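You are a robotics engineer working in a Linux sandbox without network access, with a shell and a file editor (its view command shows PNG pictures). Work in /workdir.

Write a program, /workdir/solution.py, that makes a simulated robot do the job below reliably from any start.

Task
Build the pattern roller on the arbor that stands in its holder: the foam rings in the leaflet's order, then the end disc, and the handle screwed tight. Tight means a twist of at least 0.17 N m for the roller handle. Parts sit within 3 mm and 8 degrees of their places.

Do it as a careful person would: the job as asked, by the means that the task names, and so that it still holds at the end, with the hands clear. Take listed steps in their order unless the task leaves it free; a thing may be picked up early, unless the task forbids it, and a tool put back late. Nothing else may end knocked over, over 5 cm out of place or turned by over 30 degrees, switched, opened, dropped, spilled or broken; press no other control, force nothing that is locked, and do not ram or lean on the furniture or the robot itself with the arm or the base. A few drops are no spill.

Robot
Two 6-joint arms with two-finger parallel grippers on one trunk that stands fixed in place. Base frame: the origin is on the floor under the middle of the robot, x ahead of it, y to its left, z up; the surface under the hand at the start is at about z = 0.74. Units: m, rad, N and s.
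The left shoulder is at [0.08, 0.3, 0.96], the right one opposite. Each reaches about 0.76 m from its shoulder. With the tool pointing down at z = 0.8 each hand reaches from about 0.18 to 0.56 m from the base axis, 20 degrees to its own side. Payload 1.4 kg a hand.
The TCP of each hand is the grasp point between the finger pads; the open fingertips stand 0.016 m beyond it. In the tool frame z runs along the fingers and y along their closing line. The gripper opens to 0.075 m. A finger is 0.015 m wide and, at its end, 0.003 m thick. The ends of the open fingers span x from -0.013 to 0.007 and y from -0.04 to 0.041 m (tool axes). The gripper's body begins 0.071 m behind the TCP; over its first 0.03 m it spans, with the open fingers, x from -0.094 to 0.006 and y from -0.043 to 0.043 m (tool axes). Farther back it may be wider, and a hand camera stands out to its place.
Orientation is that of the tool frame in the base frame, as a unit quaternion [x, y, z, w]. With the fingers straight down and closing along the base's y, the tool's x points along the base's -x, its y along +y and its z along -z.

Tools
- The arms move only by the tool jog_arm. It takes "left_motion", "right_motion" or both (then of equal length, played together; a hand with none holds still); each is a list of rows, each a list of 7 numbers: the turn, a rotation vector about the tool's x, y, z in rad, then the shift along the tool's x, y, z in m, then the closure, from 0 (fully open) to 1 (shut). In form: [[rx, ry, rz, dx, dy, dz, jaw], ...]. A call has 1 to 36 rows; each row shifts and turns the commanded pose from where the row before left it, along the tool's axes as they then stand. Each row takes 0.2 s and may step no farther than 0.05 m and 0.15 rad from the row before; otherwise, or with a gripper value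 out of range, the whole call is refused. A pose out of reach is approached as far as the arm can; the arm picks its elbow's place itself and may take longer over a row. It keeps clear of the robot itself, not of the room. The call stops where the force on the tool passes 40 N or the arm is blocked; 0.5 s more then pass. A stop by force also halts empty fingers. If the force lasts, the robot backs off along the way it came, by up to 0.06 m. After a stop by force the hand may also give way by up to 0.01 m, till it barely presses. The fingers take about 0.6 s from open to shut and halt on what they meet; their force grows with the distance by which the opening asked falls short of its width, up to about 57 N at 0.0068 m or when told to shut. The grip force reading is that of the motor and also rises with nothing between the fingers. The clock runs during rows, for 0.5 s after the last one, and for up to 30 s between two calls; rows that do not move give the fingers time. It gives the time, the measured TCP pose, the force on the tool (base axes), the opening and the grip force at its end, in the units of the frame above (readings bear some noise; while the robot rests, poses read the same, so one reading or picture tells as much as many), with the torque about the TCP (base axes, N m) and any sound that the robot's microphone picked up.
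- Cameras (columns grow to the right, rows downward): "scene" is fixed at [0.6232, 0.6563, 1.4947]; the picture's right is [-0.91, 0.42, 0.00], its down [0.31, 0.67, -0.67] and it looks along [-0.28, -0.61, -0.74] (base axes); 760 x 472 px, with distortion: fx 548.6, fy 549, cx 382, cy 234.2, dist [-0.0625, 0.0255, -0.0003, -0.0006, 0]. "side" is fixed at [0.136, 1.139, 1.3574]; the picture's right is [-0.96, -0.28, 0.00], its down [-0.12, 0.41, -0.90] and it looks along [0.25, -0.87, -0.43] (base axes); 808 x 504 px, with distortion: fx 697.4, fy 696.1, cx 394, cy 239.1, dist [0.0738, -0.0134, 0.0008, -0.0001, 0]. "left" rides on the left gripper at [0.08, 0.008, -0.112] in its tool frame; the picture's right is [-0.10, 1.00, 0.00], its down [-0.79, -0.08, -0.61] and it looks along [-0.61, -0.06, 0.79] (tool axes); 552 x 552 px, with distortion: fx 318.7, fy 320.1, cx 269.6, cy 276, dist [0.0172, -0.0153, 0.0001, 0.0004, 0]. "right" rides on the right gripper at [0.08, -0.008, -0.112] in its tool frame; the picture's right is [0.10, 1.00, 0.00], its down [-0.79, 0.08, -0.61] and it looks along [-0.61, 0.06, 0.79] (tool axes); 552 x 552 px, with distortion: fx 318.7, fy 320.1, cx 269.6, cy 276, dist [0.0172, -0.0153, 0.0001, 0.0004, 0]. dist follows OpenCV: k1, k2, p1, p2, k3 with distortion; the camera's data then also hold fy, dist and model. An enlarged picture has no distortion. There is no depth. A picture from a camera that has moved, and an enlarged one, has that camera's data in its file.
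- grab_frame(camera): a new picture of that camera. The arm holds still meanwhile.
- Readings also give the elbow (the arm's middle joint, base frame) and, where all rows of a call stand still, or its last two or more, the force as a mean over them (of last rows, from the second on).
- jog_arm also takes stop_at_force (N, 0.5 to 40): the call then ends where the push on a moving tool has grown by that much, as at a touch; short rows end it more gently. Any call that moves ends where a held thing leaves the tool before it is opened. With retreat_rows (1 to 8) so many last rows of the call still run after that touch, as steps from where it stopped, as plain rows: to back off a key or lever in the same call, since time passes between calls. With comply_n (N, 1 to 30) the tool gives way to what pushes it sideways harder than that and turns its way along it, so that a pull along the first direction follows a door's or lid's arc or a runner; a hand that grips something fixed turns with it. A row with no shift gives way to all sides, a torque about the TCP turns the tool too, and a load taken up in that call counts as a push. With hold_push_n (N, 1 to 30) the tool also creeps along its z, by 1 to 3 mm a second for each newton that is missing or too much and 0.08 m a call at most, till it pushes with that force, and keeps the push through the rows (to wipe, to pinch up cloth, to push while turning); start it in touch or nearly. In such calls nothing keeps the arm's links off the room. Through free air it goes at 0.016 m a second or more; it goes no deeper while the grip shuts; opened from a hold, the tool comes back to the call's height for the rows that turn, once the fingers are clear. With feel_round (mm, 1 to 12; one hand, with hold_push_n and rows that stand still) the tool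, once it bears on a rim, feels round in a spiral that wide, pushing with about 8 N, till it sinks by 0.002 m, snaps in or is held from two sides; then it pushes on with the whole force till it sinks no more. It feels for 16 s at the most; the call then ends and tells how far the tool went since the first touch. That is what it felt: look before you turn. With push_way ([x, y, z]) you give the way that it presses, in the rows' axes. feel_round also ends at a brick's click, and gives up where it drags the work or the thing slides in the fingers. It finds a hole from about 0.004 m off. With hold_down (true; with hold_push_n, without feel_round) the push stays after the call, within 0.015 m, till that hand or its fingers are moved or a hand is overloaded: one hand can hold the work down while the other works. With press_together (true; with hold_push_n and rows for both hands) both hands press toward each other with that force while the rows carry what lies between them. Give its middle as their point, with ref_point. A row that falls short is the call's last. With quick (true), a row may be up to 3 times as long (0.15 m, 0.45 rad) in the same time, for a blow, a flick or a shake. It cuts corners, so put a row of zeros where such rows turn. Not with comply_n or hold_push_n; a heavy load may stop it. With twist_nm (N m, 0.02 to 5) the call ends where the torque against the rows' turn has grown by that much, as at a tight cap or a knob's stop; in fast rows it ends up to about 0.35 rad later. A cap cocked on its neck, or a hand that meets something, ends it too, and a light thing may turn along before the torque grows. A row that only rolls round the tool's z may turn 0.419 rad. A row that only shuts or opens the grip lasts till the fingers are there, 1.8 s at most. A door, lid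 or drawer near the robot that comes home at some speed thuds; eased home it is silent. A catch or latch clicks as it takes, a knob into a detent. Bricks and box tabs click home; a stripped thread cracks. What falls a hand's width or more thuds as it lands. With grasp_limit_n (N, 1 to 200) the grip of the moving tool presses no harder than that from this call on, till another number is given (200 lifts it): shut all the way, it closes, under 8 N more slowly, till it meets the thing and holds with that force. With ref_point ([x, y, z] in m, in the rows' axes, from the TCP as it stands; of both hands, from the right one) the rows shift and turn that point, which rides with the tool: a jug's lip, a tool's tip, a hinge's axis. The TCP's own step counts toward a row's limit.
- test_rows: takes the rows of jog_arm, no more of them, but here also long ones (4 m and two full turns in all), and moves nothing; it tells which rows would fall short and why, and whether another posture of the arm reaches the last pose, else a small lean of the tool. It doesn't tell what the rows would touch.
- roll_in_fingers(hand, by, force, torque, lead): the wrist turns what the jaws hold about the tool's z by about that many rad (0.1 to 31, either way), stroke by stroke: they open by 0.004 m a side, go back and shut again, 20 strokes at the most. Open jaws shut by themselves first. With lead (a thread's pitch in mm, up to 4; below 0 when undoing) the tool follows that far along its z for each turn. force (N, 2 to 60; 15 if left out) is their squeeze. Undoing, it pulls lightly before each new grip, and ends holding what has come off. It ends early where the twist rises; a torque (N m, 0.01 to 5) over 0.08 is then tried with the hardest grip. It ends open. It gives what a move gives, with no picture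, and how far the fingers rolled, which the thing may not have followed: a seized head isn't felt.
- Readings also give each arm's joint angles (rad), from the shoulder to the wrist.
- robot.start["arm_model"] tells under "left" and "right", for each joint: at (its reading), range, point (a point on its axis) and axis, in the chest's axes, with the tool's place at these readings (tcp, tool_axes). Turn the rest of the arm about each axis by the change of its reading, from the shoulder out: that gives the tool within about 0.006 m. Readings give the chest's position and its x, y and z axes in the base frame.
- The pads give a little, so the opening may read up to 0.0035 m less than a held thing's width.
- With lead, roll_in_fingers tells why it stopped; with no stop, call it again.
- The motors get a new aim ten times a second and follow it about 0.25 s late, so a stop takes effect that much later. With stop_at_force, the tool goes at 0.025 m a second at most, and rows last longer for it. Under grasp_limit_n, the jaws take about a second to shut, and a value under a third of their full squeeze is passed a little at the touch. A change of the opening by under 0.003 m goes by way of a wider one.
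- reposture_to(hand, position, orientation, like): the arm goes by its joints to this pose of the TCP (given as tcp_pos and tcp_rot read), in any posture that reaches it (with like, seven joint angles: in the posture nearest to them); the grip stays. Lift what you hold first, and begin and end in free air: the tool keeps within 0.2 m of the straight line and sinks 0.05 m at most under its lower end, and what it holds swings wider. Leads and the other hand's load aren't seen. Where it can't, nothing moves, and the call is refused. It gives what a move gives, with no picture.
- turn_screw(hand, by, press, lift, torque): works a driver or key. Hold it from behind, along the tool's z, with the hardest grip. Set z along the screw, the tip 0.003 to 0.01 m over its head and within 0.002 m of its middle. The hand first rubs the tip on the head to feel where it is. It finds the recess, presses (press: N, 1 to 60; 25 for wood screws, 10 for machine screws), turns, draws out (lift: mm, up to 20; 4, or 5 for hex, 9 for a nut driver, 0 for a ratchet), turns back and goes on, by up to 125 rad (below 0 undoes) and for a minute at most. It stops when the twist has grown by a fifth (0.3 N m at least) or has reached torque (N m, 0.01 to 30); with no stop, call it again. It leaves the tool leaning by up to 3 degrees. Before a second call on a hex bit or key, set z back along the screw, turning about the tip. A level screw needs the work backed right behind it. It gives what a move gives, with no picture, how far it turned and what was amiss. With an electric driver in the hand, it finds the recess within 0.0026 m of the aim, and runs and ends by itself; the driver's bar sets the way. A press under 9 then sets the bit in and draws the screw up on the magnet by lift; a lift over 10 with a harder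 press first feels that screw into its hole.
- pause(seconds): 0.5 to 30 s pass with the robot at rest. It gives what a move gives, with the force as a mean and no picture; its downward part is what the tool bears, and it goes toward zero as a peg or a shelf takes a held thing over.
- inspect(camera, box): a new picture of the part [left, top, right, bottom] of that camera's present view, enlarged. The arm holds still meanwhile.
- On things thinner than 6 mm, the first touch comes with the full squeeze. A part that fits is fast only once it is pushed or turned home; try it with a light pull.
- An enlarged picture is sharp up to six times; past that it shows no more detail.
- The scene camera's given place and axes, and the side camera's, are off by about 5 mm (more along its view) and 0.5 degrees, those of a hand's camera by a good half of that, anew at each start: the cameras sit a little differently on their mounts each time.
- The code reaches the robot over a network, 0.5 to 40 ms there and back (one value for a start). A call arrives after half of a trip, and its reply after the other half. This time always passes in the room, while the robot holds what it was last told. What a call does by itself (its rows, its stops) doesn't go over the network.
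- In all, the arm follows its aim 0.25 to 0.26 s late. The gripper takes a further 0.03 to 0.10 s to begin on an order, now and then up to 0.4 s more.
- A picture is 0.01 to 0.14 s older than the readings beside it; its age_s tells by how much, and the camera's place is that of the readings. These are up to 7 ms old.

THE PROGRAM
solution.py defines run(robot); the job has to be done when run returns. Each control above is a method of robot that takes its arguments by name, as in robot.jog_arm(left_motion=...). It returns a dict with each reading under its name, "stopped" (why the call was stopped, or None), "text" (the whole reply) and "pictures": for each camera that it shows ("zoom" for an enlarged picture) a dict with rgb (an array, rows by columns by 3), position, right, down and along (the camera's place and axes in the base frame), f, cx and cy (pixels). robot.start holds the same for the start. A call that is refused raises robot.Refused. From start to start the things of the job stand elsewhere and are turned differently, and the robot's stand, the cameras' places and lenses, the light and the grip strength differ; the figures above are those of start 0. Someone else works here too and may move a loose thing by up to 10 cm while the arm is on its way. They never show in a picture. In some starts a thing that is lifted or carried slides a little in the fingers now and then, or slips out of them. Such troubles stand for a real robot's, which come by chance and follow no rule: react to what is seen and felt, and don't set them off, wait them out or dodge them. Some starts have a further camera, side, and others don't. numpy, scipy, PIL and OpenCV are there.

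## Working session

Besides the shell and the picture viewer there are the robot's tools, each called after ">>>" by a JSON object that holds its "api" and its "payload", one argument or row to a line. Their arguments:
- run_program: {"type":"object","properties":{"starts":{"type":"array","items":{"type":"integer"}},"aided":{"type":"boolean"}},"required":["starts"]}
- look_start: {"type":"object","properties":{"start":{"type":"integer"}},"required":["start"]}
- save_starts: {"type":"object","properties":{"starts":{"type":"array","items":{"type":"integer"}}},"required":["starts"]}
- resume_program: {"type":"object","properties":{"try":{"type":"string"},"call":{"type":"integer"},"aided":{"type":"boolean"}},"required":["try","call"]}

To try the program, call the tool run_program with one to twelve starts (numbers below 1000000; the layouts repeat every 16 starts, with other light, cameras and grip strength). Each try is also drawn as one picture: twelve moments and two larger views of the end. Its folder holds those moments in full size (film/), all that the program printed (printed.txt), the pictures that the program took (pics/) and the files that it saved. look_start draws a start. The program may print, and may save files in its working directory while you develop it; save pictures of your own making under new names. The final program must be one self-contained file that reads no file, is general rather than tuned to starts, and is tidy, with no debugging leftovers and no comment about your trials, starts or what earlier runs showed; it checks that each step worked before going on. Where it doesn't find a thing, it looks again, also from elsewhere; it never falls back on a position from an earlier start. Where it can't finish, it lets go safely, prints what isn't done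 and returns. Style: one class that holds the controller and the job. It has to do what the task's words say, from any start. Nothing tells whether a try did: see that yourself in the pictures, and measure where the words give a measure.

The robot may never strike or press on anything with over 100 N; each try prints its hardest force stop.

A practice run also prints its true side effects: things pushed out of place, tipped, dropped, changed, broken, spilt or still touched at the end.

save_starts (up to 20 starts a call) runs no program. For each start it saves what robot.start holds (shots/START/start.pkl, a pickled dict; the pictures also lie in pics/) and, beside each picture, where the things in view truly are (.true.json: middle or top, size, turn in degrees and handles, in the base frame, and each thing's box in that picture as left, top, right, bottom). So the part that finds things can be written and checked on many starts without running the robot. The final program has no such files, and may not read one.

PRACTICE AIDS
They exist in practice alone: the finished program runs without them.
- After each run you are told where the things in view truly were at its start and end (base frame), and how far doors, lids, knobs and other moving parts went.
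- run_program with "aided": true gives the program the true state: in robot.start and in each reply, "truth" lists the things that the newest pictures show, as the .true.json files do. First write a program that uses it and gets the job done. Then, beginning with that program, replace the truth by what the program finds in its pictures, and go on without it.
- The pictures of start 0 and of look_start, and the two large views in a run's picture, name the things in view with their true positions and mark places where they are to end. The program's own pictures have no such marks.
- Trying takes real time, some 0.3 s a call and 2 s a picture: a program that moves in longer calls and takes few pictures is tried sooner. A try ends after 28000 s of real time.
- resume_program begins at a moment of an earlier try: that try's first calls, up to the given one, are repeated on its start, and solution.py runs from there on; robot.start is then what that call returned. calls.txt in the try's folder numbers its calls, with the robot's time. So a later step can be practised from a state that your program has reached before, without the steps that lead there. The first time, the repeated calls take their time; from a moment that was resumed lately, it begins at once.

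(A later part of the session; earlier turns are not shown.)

View /workdir/tmp/m.png

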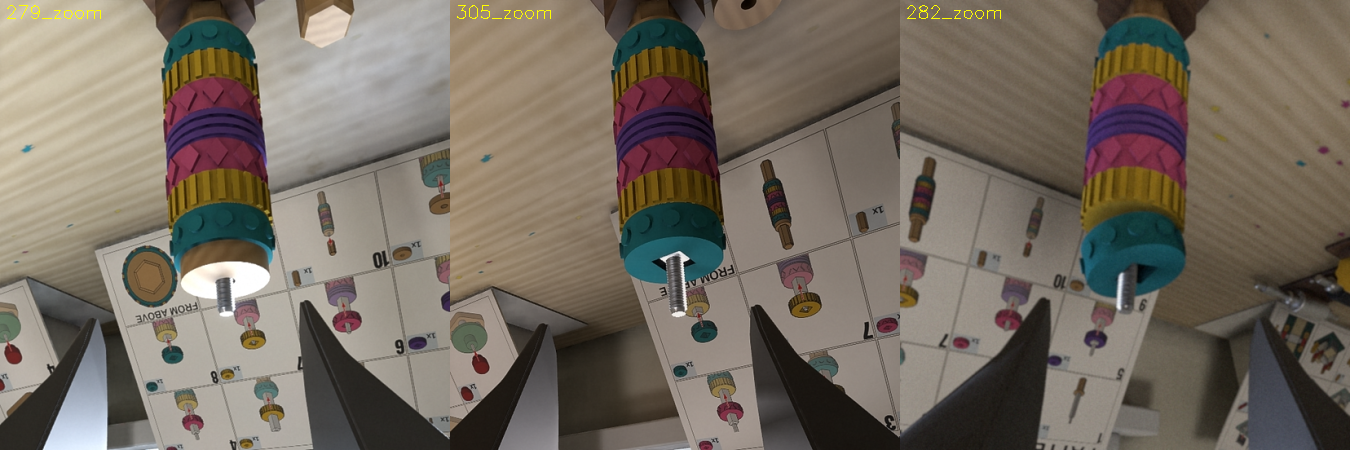

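```bash
cd /workdir && ls && wc -l src/*.py && cat build.py && cat src/a_head.py
```

```text
__pycache__
build.py
cal1.py
cal2.py
cal3.py
col1.py
core.py
dev.py
draw.py
geo1.py
kin.py
lg
mont.py
ol
pics
pnp0.py
pv.py
rp.py
runs
shots
solution.py
src
src_v1
src_v2
src_v3
start0
sub.py
summ.py
t1.py
t2.py
t_bare.py
t_drag.py
t_enter.py
t_fing.py
t_geo.py
t_lag.py
t_lag2.py
t_leaf.py
t_leaf0.py
t_moves.py
t_plan.py
t_scene.py
t_slide.py
t_tw.py
tmp
vis.py
x1.py
x2.py
x3.py
x4.py
x5.py
xlib.py
  217 src/a_head.py
  170 src/b_est.py
  340 src/c_see.py
  287 src/d_move.py
  107 src/e_survey.py
  186 src/f_job.py
  199 src/g_mount.py
   84 src/h_run.py
 1590 total
import glob,sys
src=''.join(open(f).read() for f in sorted(glob.glob('/workdir/src/*.py')))
open('/workdir/core.py','w').write(src)
if len(sys.argv)>1:
    if sys.argv[1]=='final': open('/workdir/solution.py','w').write(src)
    else: open('/workdir/solution.py','w').write(src+'\n\n'+open('/workdir/dev.py').read()+'\n\n'+(open(sys.argv[1]).read() if sys.argv[1]!='dev' else ''))
"""Builds the pattern roller: seven foam rings, the end disc and the handle, screwed tight.

One Kalman filter holds the errors of the arms and cameras and the pose of every part. It is fed by
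fitting the parts' edges to pictures. Poses are 4 x 4 matrices; a small change of a pose is six
numbers, the turn and then the shift. A part's frame lies in the middle of its underside.
"""
import contextlib
import functools
import itertools
from types import SimpleNamespace as Record

import cv2
import numpy as np
from numpy.linalg import inv, norm, solve
from scipy.spatial import ConvexHull
from scipy.spatial.transform import Rotation

HANDS = ("left", "right")
JOINTS = [0, 1, 3, 4, 5, 6]
UP = np.array([0.0, 0.0, 1.0])
TABLE = 0.74

RINGS = ["diamond", "diamond", "dotted", "dotted", "ribbed", "ribbed", "striped"]
HUES = {"dotted": (189, 24, 0.35), "ribbed": (46, 13, 0.58), "diamond": (335, 23, 0.35), "striped": (269, 33, 0.27)}
RING_HEIGHT, DISC_HEIGHT, HANDLE_HEIGHT = 0.016, 0.010, 0.060
FLANGE, SHAFT_TOP, STUD_TOP = 0.071, 0.182, 0.208
PITCH = 0.00125
POSTS = {"ring": [(0.024, RING_HEIGHT)], "disc": [(0.02, DISC_HEIGHT)], "handle": [(0.014, HANDLE_HEIGHT)],
         "holder": [(0.05, 0.007), (0.026, FLANGE)], "arbor": [(0.01, SHAFT_TOP), (0.005, STUD_TOP)]}
ARBOR_PLAY = np.array([0.006, 0.006, 0.015, 0.0003, 0.0003, 0.0002])
CLUTTER_HEIGHT = 0.06

LEAFLET = np.array([[0.0, 0.1525, -0.01], [0.21, 0.1525, 0.01]])
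LEAFLET_LEAN = np.pi / 3
PANELS = np.array([[0.101 * (step % 4 - 1.5), 0.2305 - 0.0885 * (step // 4), 0] for step in range(1, 8)])
PANEL_INK = np.array([[-0.007, 0, 0], [0.007, 0, 0], [0.04, 0.036, 0]])
PANEL_PAPER = np.array([[-0.024, 0, 0], [0.024, 0, 0], [0.038, 0.016, 0], [-0.022, 0.03, 0]])

PLATFORM = np.array([[0.04, 0.0, 0.822], [0.135, 0.438, 0.038]])
MAST = (-0.048, 0.0, 0.04, 2.0)
DRAG = np.array([[0.007, 0.029, 0.015, 0.023, 0.015, 0.015], [-0.007, -0.033, -0.024, -0.022, -0.015, -0.015]])
SCATTER = np.array([0.0015, 0.002, 0.005, 0.003, 0.0015, 0.003])
ASTRAY = np.array([0.011, 0.02, 0.028, 0.022, 0.016, 0.018])
SLACK = np.array([0.002, 0.0015, 0.0015, 0.0025, 0.003, 0.0035])
SLACK_TRAVEL = np.array([0.02, 0.3, 0.3, 0.3, 0.03, 0.03])
STRETCH = np.array([-9, -9, 0.42, -9, -9, -9])
PAD = np.array([-0.001, 0, 0.0105])
FINGER_BALLS = np.array([[x, r, z, r + 0.001] for z, back, r in (
    (0.014, -0.007, 0.002), (0.004, -0.016, 0.003), (-0.008, -0.027, 0.004), (-0.022, -0.04, 0.006),
    (-0.04, -0.056, 0.01), (-0.058, -0.08, 0.014)) for x in np.linspace(back + r, 0.006 - r, 4)])

TILTS = (-38, -32, -24, -12, 0, 10, 15, 20, 25, 30, 34, 38, 41, 44, 47, 50, 53, 57)
GRIP_HEIGHT = {"disc": 0.01, "handle": 0.026}
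OPENING = {"disc": 0.06, "handle": 0.048}
HOVER = 0.06
PALM_DEPTH = 0.075
DETOUR = 1.5
CREEP = np.array([0.006, 0.02, 0.006, 0.0007, 0.0001, 0.0007])
GENTLE, FIRM = 20, 42
TIGHT = 0.24
EASE = 0.07

CELL = 0.004
GRID = np.stack(np.meshgrid(np.arange(0.05, 0.9, CELL), np.arange(-0.9, 0.9, CELL), [TABLE], indexing="ij"), -1)[:, :, 0]


def turn(vector):
    return Rotation.from_rotvec(vector).as_matrix()


def frame(position=(0, 0, 0), rotation=np.eye(3)):
    position = np.asarray(position, float)
    pose = np.zeros(np.broadcast_shapes(position.shape[:-1], rotation.shape[:-2]) + (4, 4))
    pose[..., :3, :3], pose[..., :3, 3], pose[..., 3, 3] = rotation, position, 1
    return pose


def upright(position, yaw):
    return frame(position, turn(np.multiply.outer(yaw, UP)))


def nudge(pose, change):
    return frame(pose[..., :3, 3] + change[..., 3:], turn(change[..., :3]) @ pose[..., :3, :3])


def shifted(pose, shift):
    return frame(pose[..., :3, 3] + shift, pose[..., :3, :3])


def lifted(tool, height):
    """A tool pose moved straight up, or back along its fingers if they are tilted inward."""
    return shifted(tool, height * np.where(tool[..., 2, :1] > 0, -tool[..., :3, 2], UP))


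def difference(pose, base):
    """The change that nudges base into pose."""
    rotation = pose[..., :3, :3] @ np.swapaxes(base[..., :3, :3], -1, -2)
    return np.concatenate([Rotation.from_matrix(rotation).as_rotvec(), pose[..., :3, 3] - base[..., :3, 3]], -1)


def carry(pose, points):
    return points @ np.swapaxes(pose[..., :3, :3], -1, -2) + pose[..., None, :3, 3]


def unit(vectors):
    return vectors / np.maximum(norm(vectors, axis=-1, keepdims=True), 1e-12)


def wrap(angle, period=2 * np.pi):
    return (angle + period / 2) % period - period / 2


def yaw_of(pose):
    return np.arctan2(pose[..., 1, 0], pose[..., 0, 0])


def attitude(heading, tilt):
    """The tool's axes with the closing line level and the fingers tilted from straight down toward the heading."""
    return turn(np.multiply.outer(heading, UP)) @ turn(np.multiply.outer(np.pi - tilt, [0, 1, 0]))


def sweep(swings):
    """All pairs of these swings (in degrees) and the tilts, in rad."""
    return (np.radians(grid).ravel() for grid in np.meshgrid(swings, TILTS, indexing="ij"))


def worst(costs, before, after):
    """The highest cost from so many rows before each row to so many after it."""
    return np.max([np.roll(costs, by, 0) for by in range(-after, before + 1)], 0)


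def closure(width):
    return float(np.clip(1 - width / 0.075, 0, 1))


def corners_of(box):
    """A box is its middle and its half sizes."""
    return box[0] + box[1] * np.array(list(itertools.product((-1, 1), repeat=3)))


def distance_to(box, points):
    return norm(np.maximum(abs(points - box[0]) - box[1], 0), axis=-1)


def lathe(sides, *profile, phase=0.0):
    """Corners of regular polygons round z, one for each (half width, height) of the profile."""
    angles = (np.arange(sides) + 0.5) * 2 * np.pi / sides + phase
    grow = 1 / np.cos(np.pi / sides) if sides < 12 else 1.001
    return np.array([[r * grow * np.cos(a), r * grow * np.sin(a), z] for r, z in profile for a in angles])


def edge_samples(start, end, face_a, face_b):
    """Rows of point, direction and the normals of the two faces, about one for each millimetre."""
    count = max(1, round(norm(end - start) / 0.001))
    return [np.r_[start + (end - start) * (i + 0.5) / count, unit(end - start), face_a, face_b] for i in range(count)]


def shape(solids, hole=None, core=(), keep=None):
    """A model made of convex solids. core: points that show its colour; keep: picks the edges to use."""
    planes, balls, rows = [], [], []
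    for corners in solids:
        hull = ConvexHull(corners)
        planes.append(np.unique(hull.equations.round(7), axis=0))
        balls.append(np.r_[corners.mean(0), norm(corners - corners.mean(0), axis=1).max()])
        for a, k in np.ndindex(hull.neighbors.shape):
            b = hull.neighbors[a, k]
            if a < b and hull.equations[a, :3] @ hull.equations[b, :3] < 0.9999:
                ends = corners[np.delete(hull.simplices[a], k)]
                rows += edge_samples(*ends, hull.equations[a, :3], hull.equations[b, :3])
    for rim, face in hole or ():
        for start, end in zip(rim, np.roll(rim, 1, 0)):
            rows += edge_samples(start, end, face, face / 2)
    rows = np.array(rows)
    return Record(planes=planes, balls=np.array(balls), edges=rows[keep(rows)] if keep else rows,
                  core=np.array(core, float).reshape(-1, 3))


def ring_shape(pattern=()):
    """Of a ring, the edges that run round it or round its hole are used."""
    def keep(rows):
        return (norm(rows[:, :2], axis=1) < 0.015) | (abs(np.cross(unit(rows[:, :3] * [1, 1, 0]), rows[:, 3:6])[:, 2]) > 0.9)

    return shape([lathe(48, (0.0225, 0), (0.0225, RING_HEIGHT)), *pattern],
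                 [(lathe(4, (0.00735, RING_HEIGHT)), UP), (lathe(4, (0.00735, 0)), -UP)], lathe(16, (0.018, 0.011)), keep)


def part_shapes():
    rib = corners_of([[0.023, 0, RING_HEIGHT / 2], [0.001, 0.0015, 0.007]])
    return {
        **dict.fromkeys(("dotted", "diamond"), ring_shape()),
        "ribbed": ring_shape(rib @ turn(angle * UP) for angle in np.radians(range(0, 360, 15))),
        "striped": ring_shape(lathe(48, (0.024, z), (0.024, z + 0.003)) for z in (0.0015, 0.0065, 0.0115)),
        "disc": shape([lathe(48, (0.02, 0), (0.02, DISC_HEIGHT))],
                      [(lathe(36, (0.0045, DISC_HEIGHT)), UP), (lathe(36, (0.0045, 0)), -UP)],
                      lathe(16, (0.015, 0.006))),
        "handle": shape([lathe(6, (0.01, 0), (0.012, 0.002), (0.012, 0.058), (0.01, HANDLE_HEIGHT))],
                        [(lathe(36, (0.004, 0)), -UP)], lathe(6, (0.007, 0.008), (0.007, 0.03), (0.007, 0.052))),
        "holder": shape([lathe(4, (0.04, 0), (0.04, 0.006)), lathe(6, (0.0222, 0.006), (0.0222, 0.048)),
                         lathe(6, (0.012, 0.048), (0.012, 0.066)), lathe(48, (0.02, 0.066), (0.02, FLANGE))],
                        core=np.r_[lathe(4, (0.026, 0.006)), lathe(12, (0.035, 0.006))]),
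        "arbor": shape([lathe(4, (0.007, FLANGE), (0.007, SHAFT_TOP - 0.003), (0.004, SHAFT_TOP)),
                        lathe(24, (0.00395, SHAFT_TOP), (0.00395, STUD_TOP - 0.0015), (0.003, STUD_TOP))]),
        "leaflet": shape([corners_of(LEAFLET)]),
        "platform": shape([corners_of(PLATFORM)]),
    }


@functools.cache
def finger_shape(width):
    """Both fingers at this opening, in the tool's frame. The outline of their tips serves as edges."""
    cuts = [np.array([[x, width / 2 + y, z] for x in (back, 0.0056) for y in (inner, outer)])
            for z, back, inner, outer in ((0.0159, -0.0057, 0.0004, 0.0033), (-0.013, -0.031, 0.001, 0.0085),
                                          (-0.068, -0.08, 0.003, 0.032))]
    return shape([np.r_[cuts[i], cuts[i + 1]] * [1, side, 1] for i in (0, 1) for side in (-1, 1)],
                 keep=lambda rows: (rows[:, 2] > -0.012) & ((rows[:, 0] < 0.0055) | (abs(rows[:, 1]) > width / 2 + 0.0012)))
```

```bash
cd /workdir && cat src/b_est.py
```

```text
class RollerBuilder:
    """The controller and the job."""

    def __init__(self, robot):
        self.robot = robot
        self.random = np.random.default_rng(0)
        self.shapes = part_shapes()
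        self.x, self.cov, self.slots = np.zeros(0), np.zeros((0, 0)), {}
        self.things, self.arms = {}, {}
        self.lenses = {name: self.lens(picture) for name, picture in robot.start["pictures"].items()}
        self.fixed_cameras = [name for name in ("scene", "side") if name in self.lenses]
        for name in self.fixed_cameras:
            self.add_state(name, [0.012] * 3 + [0.008] * 3)
        for hand in HANDS:
            self.add_arm(hand)
        for name in ("holder", "arbor", "leaflet", "disc", "handle"):
            self.add_thing(name, name, self.shapes[name])
        self.rings = [f"{kind} ring {RINGS[:i].count(kind) + 1}" for i, kind in enumerate(RINGS)]
        for name, kind in zip(self.rings, RINGS):
            self.add_thing(name, kind, self.shapes[kind])
        self.parts, self.order, self.stack = self.rings + ["disc", "handle"], [], []
        self.bare, self.room = np.zeros(GRID.shape[:2], np.uint8), np.zeros(GRID.shape[:2])
        self.reply = robot.start

    # ----- what is known: the filter -----

    def add_state(self, name, spread):
        self.slots[name] = np.arange(len(self.x), len(self.x) + len(spread))
        self.x = np.r_[self.x, np.zeros(len(spread))]
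        self.cov = np.diag(np.r_[np.diag(self.cov), np.square(spread)])

    def add_thing(self, name, kind, model, parent=None, pose=None):
        self.things[name] = Record(kind=kind, shape=model, parent=parent, pose=pose, moves=0, touched=False)
        self.add_state(name, np.zeros(6))

    def add_arm(self, hand):
        start = self.robot.start
        model = start["arm_model"][hand]
        chest = frame(start["chest position"], np.array(start["chest axes"], float).T)
        tool = chest @ frame(model["tcp"], Rotation.from_matrix(np.array(model["tool_axes"]).T).as_matrix())
        angles = np.array(model["at"])[JOINTS]
        self.arms[hand] = Record(
            zero=angles, limits=np.array(model["range"])[JOINTS], tool=tool,
            points=carry(chest, np.array(model["point"])[JOINTS]),
            axes=unit(np.array(model["axis"])[JOINTS] @ chest[:3, :3].T),
            mount=inv(tool) @ self.lenses[hand].pose, q=angles, aim=angles, jaw=0.0,
            width=start[hand + "_gripper_width"], held=None, drag=DRAG.copy(), rest=None)
        self.add_state(hand + " offsets", [0.015, 0.03, 0.03, 0.05, 0.05, 0.05])
        self.add_state(hand + " sag", [0, 0.04, 0.04, 0.03, 0.03, 0])
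        self.add_state(hand + " slack", SLACK)
        self.add_state(hand + " base", [0.01] * 3 + [0.012] * 3)
        self.add_state(hand + " eye", [0.007] * 3 + [0.004] * 3)
        self.add_thing(hand + " fingers", "fingers", finger_shape(0.075), hand, np.eye(4))
        self.arms[hand].body = self.body_of(self.arms[hand])

    def links(self, hand, q):
        """For joint angles (or many sets of them): how each link has moved since the start."""
        arm = self.arms[hand]
        q = np.asarray(q)
        rotations = turn(((q - arm.zero)[..., None] * arm.axes).reshape(-1, 3)).reshape(q.shape + (3, 3))
        steps = frame(arm.points - (rotations @ arm.points[..., None])[..., 0], rotations)
        for joint in range(1, 6):
            steps[..., joint, :, :] = steps[..., joint - 1, :, :] @ steps[..., joint, :, :]
        return steps

    def forward(self, hand, q):
        """The tool's pose as the motors reckon it, and its change per joint angle."""
        arm, links = self.arms[hand], self.links(hand, q)
        tool = links[..., 5, :, :] @ arm.tool
        axes = (links[..., :3, :3] @ arm.axes[..., None])[..., 0]
        points = (links[..., :3, :3] @ arm.points[..., None])[..., 0] + links[..., :3, 3]
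        return tool, np.swapaxes(np.concatenate([axes, np.cross(axes, tool[..., None, :3, 3] - points)], -1), -1, -2)

    def true_links(self, hand, q, x):
        """How each link has truly moved at the joint readings q."""
        offsets, sag, slack, base = (x[..., self.slots[f"{hand} {name}"]] for name in ("offsets", "sag", "slack", "base"))
        levers = self.forward(hand, q)[1][..., 5, :]
        foot = frame(self.arms[hand].points[0])
        return (nudge(foot, base) @ inv(foot))[..., None, :, :] @ self.links(hand, q + offsets + slack + sag * levers)

    def tool(self, hand, q=None, x=None):
        """The tool's true pose at the joint readings q."""
        arm = self.arms[hand]
        return self.true_links(hand, arm.q if q is None else q, self.x if x is None else x)[..., 5, :, :] @ arm.tool

    def pose(self, name, x=None):
        x = self.x if x is None else x
        if name is None:
            return np.eye(4)
        if name in HANDS:
            return self.tool(name, x=x)
        thing = self.things[name]
        return self.pose(thing.parent, x) @ nudge(thing.pose, x[..., self.slots[name]])

    def relative(self, name, base, x=None):
        return inv(self.pose(base, x)) @ self.pose(name, x)

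    def eye(self, camera, x=None):
        x = self.x if x is None else x
        if camera in HANDS:
            return self.tool(camera, x=x) @ nudge(self.arms[camera].mount, x[..., self.slots[camera + " eye"]])
        return nudge(self.lenses[camera].pose, x[..., self.slots[camera]])

    def linearise(self, function, x=None):
        """A pose that depends on the state, and its change per state variable."""
        x = self.x if x is None else x
        poses = function(x + 1e-6 * np.eye(len(x) + 1, len(x), -1))
        return poses[0], difference(poses[1:], poses[0]).T / 1e-6

    def doubt(self, name, base):
        slope = self.linearise(lambda x: self.relative(name, base, x))[1]
        return np.sqrt(np.abs(np.diag(slope @ self.cov @ slope.T)))

    def correct(self, function, seen, weight, pull=np.zeros(6)):
        """Kalman update: the pose function(x) was seen as given, with this information matrix."""
        x = self.x
        for _ in range(3):
            pose, slope = self.linearise(function, x)
            gain = self.cov @ slope.T @ inv(np.eye(6) + weight @ slope @ self.cov @ slope.T)
            x = self.x + gain @ (weight @ (difference(seen, pose) + slope @ (x - self.x)) + pull)
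        cov = self.cov - gain @ weight @ slope @ self.cov
        self.x, self.cov = x, (cov + cov.T) / 2

    def loosen(self, name, spread):
        slot = self.slots[name]
        self.cov[slot, slot] += np.square(spread)

    def assume(self, name, parent, pose, spread=np.zeros(6)):
        """Drops what was known of a thing and takes it to be at this pose (None: unknown)."""
        thing, slot = self.things[name], self.slots[name]
        thing.parent, thing.pose = parent, pose
        self.x[slot], self.cov[slot], self.cov[:, slot] = 0, 0, 0
        self.loosen(name, spread)

    def hand_over(self, name, parent):
        """From now on the thing moves with this parent."""
        pose, slope = self.linearise(lambda x: self.relative(name, parent, x))
        change = np.eye(len(self.x))
        change[self.slots[name]] = slope
        cov = change @ self.cov @ change.T
        self.assume(name, parent, pose)
        self.cov = cov

    def known(self):
        return [name for name, thing in self.things.items() if thing.pose is not None]

    @staticmethod
    def body_of(arm):
        """Balls that cover the arm at its start: the link of each, its middle and its radius."""
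        shoulder, elbow, wrist = arm.points[1:4]
        back = unit(np.cross(wrist - elbow, arm.axes[2]))
        rows = [[0, *arm.points[0] - depth * UP, 0.04] for depth in (0, 0.04)]
        rows += [[1, *point, 0.04] for point in np.linspace(shoulder, elbow, 8)]
        rows += [[2, *point, 0.035] for point in np.r_[[elbow], np.linspace(0.75 * elbow + 0.25 * wrist + 0.04 * back, wrist, 9)]]
        rows += [[2, *point + side * arm.axes[2] - 0.026 * back, 0.015]
                 for point in np.linspace(elbow, wrist, 14)[4:] for side in (-0.019, 0, 0.019)]
        rows += [[3, *point, 0.04] for point in (arm.points[4] - 0.015 * arm.tool[:3, 0], (wrist + arm.points[4]) / 2)]
        hand = [[-0.044, 0, z, 0.034] for z in (-0.185, -0.15, -0.115)]
        hand += [[x, y, -0.08, 0.017] for x in np.linspace(-0.08, -0.008, 4) for y in np.linspace(-0.05, 0.05, 5)]
        hand += [[x, arm.mount[1, 3], -0.122, 0.009] for x in np.linspace(-0.005, 0.065, 6)]
        hand += [[0.088, arm.mount[1, 3], -0.122, 0.018]]
        hand = np.array(hand)
        return np.r_[rows, np.c_[np.full(len(hand), 5), carry(arm.tool, hand[:, :3]), hand[:, 3]]]

    def body(self, hand, q):
        """The middles of the arm's balls at the joint readings q."""
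        body = self.arms[hand].body
        links = self.true_links(hand, q, self.x)[..., body[:, 0].astype(int), :, :]
        return (links[..., :3, :3] @ body[:, 1:4, None])[..., 0] + links[..., :3, 3]
```

```bash
cd /workdir && cat src/c_see.py
```

```text
    # ----- seeing -----

    @staticmethod
    def lens(picture):
        axes = np.array([picture["right"], picture["down"], picture["along"]], float).T
        return Record(pose=frame(picture["position"], Rotation.from_matrix(axes).as_matrix()), f=picture["f"],
                      centre=np.array([picture["cx"], picture["cy"]]) - 0.5,
                      size=np.array(picture["rgb"].shape[1::-1]))

    @staticmethod
    def project(lens, points):
        return lens.f * points[..., :2] / np.maximum(points[..., 2:], 0.005) + lens.centre

    def develop(self, camera, picture):
        """A view: the picture without distortion, with its camera's data."""
        view = self.lens(picture)
        view.camera, view.rgb, view.cache = camera, np.ascontiguousarray(picture["rgb"]), {}
        if picture.get("dist") is not None:
            ideal = np.array([[view.f, 0, view.centre[0]], [0, view.f, view.centre[1]], [0, 0, 1]])
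            real = ideal + np.diag([0, picture["fy"] - view.f, 0])
            maps = cv2.initUndistortRectifyMap(real, np.array(picture["dist"], float), None, ideal,
                                               view.size.tolist(), cv2.CV_32FC1)
            view.rgb = cv2.remap(view.rgb, *maps, cv2.INTER_CUBIC, borderMode=cv2.BORDER_REPLICATE)
        return view

    def look(self, camera, points=None, margin=0.03):
        """A new view, enlarged round the points if any are given."""
        lens = self.lenses[camera]
        if points is not None:
            local = carry(inv(self.eye(camera)), np.atleast_2d(points))
            pixels, reach = self.project(lens, local), margin * lens.f / np.maximum(local[:, 2:], 0.05)
            low, high = (pixels - reach).min(0), (pixels + reach).max(0)
            size = lens.size * max(1 / 6, *((high - low) / lens.size))
            if size[0] < 0.9 * lens.size[0]:
                low = np.clip((low + high - size) / 2, 0, lens.size - size)
                reply = self.robot.inspect(camera=camera, box=[int(round(v)) for v in np.r_[low, low + size]])
                return self.develop(camera, reply["pictures"]["zoom"])
        return self.develop(camera, self.robot.grab_frame(camera=camera)["pictures"][camera])

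    @staticmethod
    def colour(view, kind):
        """How much each pixel looks like this kind of thing, from 0 to 1."""
        if "hsv" not in view.cache:
            smooth = cv2.GaussianBlur(view.rgb.astype(np.float32), (0, 0), 1.2)
            small = cv2.resize(view.rgb, None, fx=0.125, fy=0.125, interpolation=cv2.INTER_AREA)
            around = cv2.resize(cv2.medianBlur(small, 25).astype(np.float32), view.size.tolist())
            view.cache["hsv"] = cv2.cvtColor(smooth / 255, cv2.COLOR_RGB2HSV)
            view.cache["contrast"] = np.log((smooth + 4) / (around + 4))
        if kind not in view.cache:
            hue, saturation, value = cv2.split(view.cache["hsv"])
            red, green, blue = cv2.split(view.cache["contrast"])
            if kind in HUES:
                middle, width, least = HUES[kind]
                tests = [(width - abs(wrap(hue - middle, 360))) / 5, (saturation - least) / 0.08, (value - 0.05) / 0.04]
            elif kind == "holder":
                tests = [(-green - 0.35) / 0.3, (red - green - 0.03) / 0.08, (28 - abs(wrap(hue - 12, 360))) / 5]
            else:
                tests = [(red - blue - 0.06) / 0.1, (red - green - 0.01) / 0.04, (15 - abs(hue - 29)) / 4, (green + 1.3) / 0.3]
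            view.cache[kind] = np.clip(np.min(tests, 0), 0, 1)
        return view.cache[kind]

    @staticmethod
    def slopes(view, level):
        """The colour gradients of the view, shrunk 2 ** level times, and the least that counts as an edge."""
        if level not in view.cache:
            image = np.sqrt(view.rgb.astype(np.float32) + 10)
            for _ in range(level):
                image = cv2.pyrDown(image)
            image = cv2.GaussianBlur(image, (0, 0), 0.3 if level else 0.7)
            across, down = cv2.Scharr(image, -1, 1, 0) / 32, cv2.Scharr(image, -1, 0, 1) / 32
            grain = np.median(np.sqrt((across[::3, ::3] ** 2 + down[::3, ::3] ** 2).sum(2)))
            view.cache[level] = across, down, float(np.clip(2 * grain, 0.04, 0.14))
        return view.cache[level]

    @staticmethod
    def edge_strength(across, down, normal_x, normal_y):
        along_normal = norm(across * normal_x + down * normal_y, axis=-1)
        return np.maximum(along_normal - 1.5 * norm(down * normal_x - across * normal_y, axis=-1), 0), along_normal

    def edge_maps(self, view, level):
        """For twelve directions, how near each pixel is to an edge of that direction."""
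        if ("edges", level) not in view.cache:
            across, down, least = self.slopes(view, level)
            maps = []
            for angle in np.arange(12, dtype=np.float32) * np.float32(np.pi / 12):
                strength = self.edge_strength(across, down, np.cos(angle), np.sin(angle))[0]
                maps.append(cv2.GaussianBlur(strength / (strength + 2 * least), (0, 0), 0.7))
            view.cache["edges", level] = np.pad(maps, ((0, 0), (1, 1), (1, 1)))
        return view.cache["edges", level]

    def screens(self, camera, name):
        """All else that may hide a thing from the camera, in the camera's frame."""
        back = inv(self.eye(camera))
        solids = [(back @ self.pose(other), self.things[other].shape, -0.0005) for other in self.known() if other != name]
        solids.append((back, self.shapes["platform"], 0))
        balls = np.vstack([np.c_[carry(back, self.body(hand, arm.q)), arm.body[:, 4]] for hand, arm in self.arms.items()])
        return solids, balls[norm(balls[:, :3], axis=1) > balls[:, 3] + 0.01]

    @staticmethod
    def hidden(points, solids, balls):
        """Which points, given in the camera's frame, lie behind one of the solids or balls."""
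        def crossed(middles, radii):
            along = np.clip(unit(points) @ middles.T, 0, norm(points, axis=1, keepdims=True))
            return (middles ** 2).sum(1) - 2 * along * (unit(points) @ middles.T) + along ** 2 < radii ** 2

        result = crossed(balls[:, :3], balls[:, 3]).any(1)
        if solids:
            bounds = np.vstack([np.c_[carry(pose, model.balls[:, :3]), model.balls[:, 3]] for pose, model, _ in solids])
            pieces = [(pose, planes, shrink) for pose, model, shrink in solids for planes in model.planes]
            for pose, planes, shrink in itertools.compress(pieces, crossed(bounds[:, :3], bounds[:, 3]).any(0)):
                normals = planes[:, :3] @ pose[:3, :3].T
                at_camera, rise = planes[:, 3] + shrink - normals @ pose[:3, 3], points @ normals.T
                share = -at_camera / np.where(abs(rise) < 1e-12, 1e-12, rise)
                result |= np.where(rise < 0, share, 0).max(1) < np.minimum(np.where(rise < 0, 1, share).min(1), 1)
        return result

    def outline(self, view, model, pose, screens, count):
        """Samples of a model's visible edges: pixels, normals, and pixel motion per change of the pose."""
        sight = -pose[:3, 3] @ pose[:3, :3] - model.edges[:, :3]
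        face_a, face_b = model.edges[:, 6:9], model.edges[:, 9:]
        front_a, front_b = (face_a * sight).sum(1) > 0, (face_b * sight).sum(1) > 0
        rows = model.edges[(front_a ^ front_b) | (front_a & ((face_a * face_b).sum(1) < 0.8))]
        points = carry(pose, rows[:, :3])
        pixels = self.project(view, points)
        chosen = np.flatnonzero(((pixels > 3) & (pixels < view.size - 4)).all(1))
        chosen = chosen[~self.hidden(points[chosen], screens[0] + [(pose, model, 0.0001)], screens[1])]
        share = len(chosen) / max(len(rows), 1)
        chosen = chosen[np.linspace(0, len(chosen) - 1, min(count, len(chosen))).astype(int)]
        points, pixels = points[chosen], pixels[chosen]
        by_shift = view.f / points[:, 2, None, None] * (np.eye(2, 3) - points[:, :2, None] / points[:, 2, None, None] * UP)
        motion = np.concatenate([np.cross((points - pose[:3, 3])[:, None], by_shift), by_shift], 2)
        along = unit((by_shift @ (rows[chosen, 3:6] @ pose[:3, :3].T)[..., None])[..., 0])
        return Record(pixels=pixels, normals=along[:, ::-1] * [1, -1], motion=motion, share=share)

    def core_pixels(self, view, model, pose, screens):
        points = carry(pose, model.core)
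        pixels = self.project(view, points)
        return pixels[((pixels > 0) & (pixels < view.size - 1)).all(1) & ~self.hidden(points, *screens)]

    def edges_near(self, view, line, level, reach):
        """The offsets along each sample's normal at which edges lie, and how clear they are."""
        across, down, least = self.slopes(view, level)
        steps = np.arange(-reach - 1, reach + 2)
        grid = (line.pixels[:, None] / 2 ** level + steps[:, None] * line.normals[:, None]).astype(np.float32)
        strength, size = self.edge_strength(*(cv2.remap(image, grid, None, cv2.INTER_CUBIC) for image in (across, down)),
                                            line.normals[:, None, :1], line.normals[:, None, 1:])
        before, here, after, strength = size[:, :-2], size[:, 1:-1], size[:, 2:], strength[:, 1:-1]
        offsets = steps[1:-1] + np.clip(0.5 * (after - before) / np.maximum(2 * here - before - after, 1e-9), -0.5, 0.5)
        clear = ((here > before) & (here >= after)) * strength ** 2 / (strength ** 2 + least ** 2)
        return offsets, clear * np.sqrt(here / (here.max(1, keepdims=True) + 1e-9))

    def guesses(self, view, thing, pose, spread, screens, level):
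        """The few poses within the spread at which the outline matches the picture best."""
        scale, maps = 2 ** level, self.edge_maps(view, level)
        line = self.outline(view, thing.shape, pose, screens, 100)
        drift = line.motion.mean(0)
        roam = drift @ spread @ drift.T + 0.25 * scale ** 2 * np.eye(2)
        by_pixel = spread @ drift.T @ inv(roam)
        values, vectors = np.linalg.eigh(spread - by_pixel @ drift @ spread)
        root = vectors * np.sqrt(np.maximum(values, 0))
        warp = np.einsum("ni,nij->nj", line.normals, line.motion) @ root / np.sqrt(len(line.pixels)) / scale
        _, sizes, ways = np.linalg.svd(warp, full_matrices=False)
        counts = np.minimum((2.4 * sizes[:3]).astype(int), (5, 2, 1))
        reach = np.minimum(3.5 * np.sqrt(np.diag(roam)) / scale, 60).astype(int)
        steps = np.mgrid[-reach[0]:reach[0] + 1, -reach[1]:reach[1] + 1].reshape(2, -1).T
        odd = ((steps @ inv(roam)) * steps).sum(1) * scale ** 2
        found = []
        for mix in itertools.product(*(np.arange(-n, n + 1) * 2.5 / (n + 0.5) for n in counts)):
            trial = nudge(pose, root @ ways[:3].T @ mix)
            line = self.outline(view, thing.shape, trial, screens, 100)
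            if len(line.pixels) < 12:
                continue
            bins = np.round(np.arctan2(line.normals[:, 1], line.normals[:, 0]) * 12 / np.pi).astype(int) % 12
            at = np.clip(np.round(line.pixels / scale).astype(int) + 1 + steps[:, None], 0, np.array(maps.shape[:0:-1]) - 1)
            score = maps[bins, at[..., 1], at[..., 0]].mean(1) - 0.003 * (odd + np.dot(mix, mix))
            core = self.core_pixels(view, thing.shape, trial, screens)
            if len(core):
                at = np.clip(core.astype(int) + scale * steps[:, None], 0, view.size - 1)
                score += (0.2 if thing.kind in HUES else 0.05) * self.colour(view, thing.kind)[at[..., 1], at[..., 0]].mean(1)
            for _ in range(2):
                best = score.argmax()
                found.append((score[best], nudge(trial, by_pixel @ steps[best] * scale)))
                score[norm(steps - steps[best], axis=1) < 2.5] = -1
        found.sort(key=lambda item: -item[0])
        return [trial for score, trial in found[:4] if score > found[0][0] - 0.08]

    def refine(self, view, thing, pose, expected, spread, screens, top):
        """Pulls the outline onto the picture's edges, from coarse to fine."""
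        trust = inv(spread)
        for level in [top, *range(top, -1, -1), 0]:
            line = self.outline(view, thing.shape, pose, screens, 260)
            if len(line.pixels) < 12:
                return None
            offsets, clear = self.edges_near(view, line, level, 3)
            slope = np.einsum("ni,nij->nj", line.normals, line.motion) / 2 ** level
            density = min(1.0, 0.0005 * view.f / pose[2, 3] / 2 ** level) * 2.0
            away, change, rows = difference(pose, expected), np.zeros(6), np.arange(len(slope))
            for width in (2.0, 1.4, 1.0, 0.8, 0.8):
                match = clear * np.exp(-0.5 * ((offsets - (slope @ change)[:, None]) / width) ** 2)
                best = match.argmax(1)
                weighted = slope.T * match[rows, best] * density
                weight, pull = weighted @ slope, weighted @ offsets[rows, best]
                change = solve(weight + trust, pull - trust @ away)
            pose = nudge(pose, change)
        core = self.core_pixels(view, thing.shape, pose, screens).astype(int)
        return Record(pose=pose, weight=weight, pull=pull - weight @ change, match=match.max(1).mean(),
                      odd=(away + change) @ trust @ (away + change), share=line.share,
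                      colour=self.colour(view, thing.kind)[core[:, 1], core[:, 0]].mean() if len(core) else 1.0)

    def fit(self, view, name):
        """The best match of a thing near where it is expected, or None if too little of it is in view."""
        thing = self.things[name]
        pose, slope = self.linearise(lambda x: inv(self.eye(view.camera, x)) @ self.pose(name, x))
        spread = 1.5 * slope @ self.cov @ slope.T + np.diag([0.002] * 3 + [0.0004] * 3) ** 2
        screens = self.screens(view.camera, name)
        if pose[2, 3] < 0.02 or len(self.outline(view, thing.shape, pose, screens, 100).pixels) < 25:
            return None
        distance = norm(carry(pose, thing.shape.balls[:, :3]), axis=1).min()
        level = int(np.clip(round(np.log2(0.0008 * view.f / distance)), 0, 3))
        fits = [self.refine(view, thing, guess, pose, spread, screens, level)
                for guess in [pose] + self.guesses(view, thing, pose, spread, screens, level)]
        return max(filter(None, fits), key=lambda fit: fit.match - 0.004 * fit.odd, default=None)

    def convincing(self, name, fit):
        colour = fit.colour if name in self.rings else 1
        return fit.match > 0.4 + 0.5 * max(0.7 - colour, 0) and fit.odd < 40 and colour > 0.1

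    def accept(self, view, name, fit):
        floor = np.diag([0.001] * 3 + [0.0001] * 3) ** 2
        soften = inv(np.eye(6) + fit.weight @ floor)
        self.correct(lambda x: inv(self.eye(view.camera, x)) @ self.pose(name, x), fit.pose,
                     soften @ fit.weight, soften @ fit.pull)

    def observe(self, view, name, slips=()):
        """Updates the filter from a view. True: seen; False: not where it should be; None: out of sight.

        slips: spreads by which the thing may have moved unnoticed; one counts if it explains the view clearly better.
        """
        fit, cov = self.fit(view, name), self.cov
        for slip in slips:
            if not fit or fit.match < 0.85 or fit.odd > 20:
                self.cov = self.cov.copy()
                self.loosen(name, slip)
                other = self.fit(view, name)
                if other and other.match > max(0.5, fit.match + 0.08 - 0.004 * fit.odd if fit else 0):
                    fit, cov = other, self.cov
        self.cov = cov
        if fit and self.convincing(name, fit):
            self.accept(view, name, fit)
            return True
        return False if fit and fit.share > 0.6 else None

    def from_above(self, view, image, height):
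        """An image of the view laid on a level plane, cell by cell of the table's grid."""
        points = carry(inv(self.eye(view.camera)), (GRID + height * UP).reshape(-1, 3))
        pixels = self.project(view, points).reshape(GRID.shape[:2] + (2,))
        return cv2.remap(image, np.clip(pixels, -9, 9999).astype(np.float32), None, cv2.INTER_LINEAR)

    def blobs(self, view, kind, count):
        """The places on the table that show most of this kind's colour."""
        height, size = {"holder": (0.015, 0.025), "handle": (0.03, 0.01), "disc": (0.007, 0.012)}.get(kind, (0.012, 0.014))
        plan = self.from_above(view, self.colour(view, kind), height)
        score = cv2.GaussianBlur(plan, (0, 0), size / CELL) - cv2.GaussianBlur(plan, (0, 0), 2.2 * size / CELL)
        peaks = (score == cv2.dilate(score, np.ones((9, 9)))) & (score > 0.1)
        return GRID[peaks][np.argsort(-score[peaks])][:count]

    def read_leaflet(self, view):
        """Finds the leaflet behind the holder by its seven panels that show a ring, and reads their colours."""
        holder = self.pose("holder")[:3, 3]
        facings = upright(holder, np.arctan2(holder[1], holder[0]) + np.radians(np.arange(-135, -45, 1.5)))
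        shifts = np.mgrid[-0.2:0.2:0.004, 0.1:0.36:0.004, -0.006:0.007:0.006].reshape(3, -1).T
        places, axes = carry(facings, shifts).reshape(-1, 3), facings[:, :3, :3] @ turn([LEAFLET_LEAN, 0, 0])
        image = np.log(cv2.GaussianBlur(view.rgb.astype(np.float32), (0, 0), 0.6) + 8)
        left, scores, colours = np.arange(len(places)), 0, np.zeros((len(places), 0, 3), np.float32)
        for panel in PANELS:
            spots = carry(frame(rotation=axes), panel + np.r_[PANEL_INK, PANEL_PAPER])[left // len(shifts)]
            pixels = self.project(view, carry(inv(self.eye(view.camera)), spots + places[left, None]))
            columns, rows = np.moveaxis(np.clip(pixels.round(), 0, view.size - 1).astype(int), -1, 0)
            ink, paper = np.split(image[rows, columns], [len(PANEL_INK)], 1)
            ink = ink - paper.mean(1, keepdims=True)
            tints = ink - ink.mean(2, keepdims=True)
            score = (tints * unit(tints.mean(1, keepdims=True))).sum(2).min(1) - np.ptp(paper, axis=1).max(1) / 2
            good = (score > 0.06) & (ink.mean((1, 2)) < -0.1)
            left, scores = left[good], (scores + score)[good]
            colours = np.concatenate([colours[good], np.exp(ink[good].mean(1, keepdims=True))], 1)
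        if not len(left) or scores.max() < 1.5:
            return False
        best = scores.argmax()
        kinds = [min(HUES, key=lambda kind: abs(wrap(hue - HUES[kind][0], 360)))
                 for hue in cv2.cvtColor(colours[None, best], cv2.COLOR_RGB2HSV)[0, :, 0]]
        if sorted(kinds) != RINGS:
            return False
        self.order = kinds + ["disc", "handle"]
        self.assume("leaflet", None, frame(places[left[best]], axes[left[best] // len(shifts)]))
        return True

    def match(self, view, name, poses, spread):
        """Tries a lost thing at each of the poses and keeps the one that the view shows best, if any."""
        found = []
        for pose in poses:
            self.assume(name, None, pose, spread)
            fit = self.fit(view, name)
            if fit and fit.share > 0.5 and fit.match > (0.5 if name in self.rings else 0.55) and fit.colour > 0.5:
                place = (self.eye(view.camera) @ fit.pose)[:3, 3]
                if all(norm(self.pose(other)[:3, 3] - place) > 0.008 for other in self.known() if other != name):
                    found.append((fit.match, pose, fit))
        if not found:
            self.assume(name, None, None)
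            return False
        _, pose, fit = max(found, key=lambda item: item[0])
        self.assume(name, None, pose, np.multiply(spread, [1, 1, 5, 10, 10, 1]))
        fit.pull = np.zeros(6)
        self.accept(view, name, fit)
        return True

    def search(self, view, name):
        """Looks for a thing anywhere on the table; one that may have fallen, also askew and on its side."""
        kind = self.things[name].kind
        self.assume(name, None, None)
        taken = [self.pose(other)[:3, 3] for other in self.known() if self.things[other].parent is None]
        reach = 0.01 if kind == "holder" else 0.005
        yaws = {"holder": np.arange(6) / 6, "disc": [0], "handle": [0, 1 / 6]}.get(kind, np.arange(3) / 6)
        places = [place for place in self.blobs(view, kind, 40) if all(norm(place - other) > 0.025 for other in taken)
                  and (kind == "holder" or norm(place - self.pose("holder")[:3, 3]) < 0.5)]
        back = inv(self.eye(view.camera))
        if places and self.order:
            drawn = self.hidden(carry(back, np.array(places)), [(back @ self.pose("leaflet"), self.shapes["leaflet"], 0)], np.zeros((0, 4)))
            places = list(itertools.compress(places, ~drawn))
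        if self.match(view, name, [upright(place, yaw * np.pi) for place in places[:8] for yaw in yaws],
                      [0.001, 0.001, 0.001 if kind == "disc" else 0.15, reach, reach, 0.0003]):
            return True
        if not (self.things[name].touched or (name == "handle" and self.stack)):
            return False
        radius, height = POSTS.get(kind, POSTS["ring"])[0]
        side = frame([-height / 2, 0, radius - 0.0015], turn([0, np.pi / 2, 0]))
        poses = [upright(0.005 * UP, yaw * np.pi) for yaw in yaws] + list(upright(0 * UP, np.radians(range(90, 270, 20))) @ side)
        places = [place for place in places if self.room_at(place) > 0.01]
        return self.match(view, name, [shifted(pose, place) for place in places[:4] for pose in poses],
                          [0.05, 0.05, 0.15, 0.012, 0.012, 0.002] if name == "handle" else [0.2] * 3 + [0.008, 0.008, 0.003])
```

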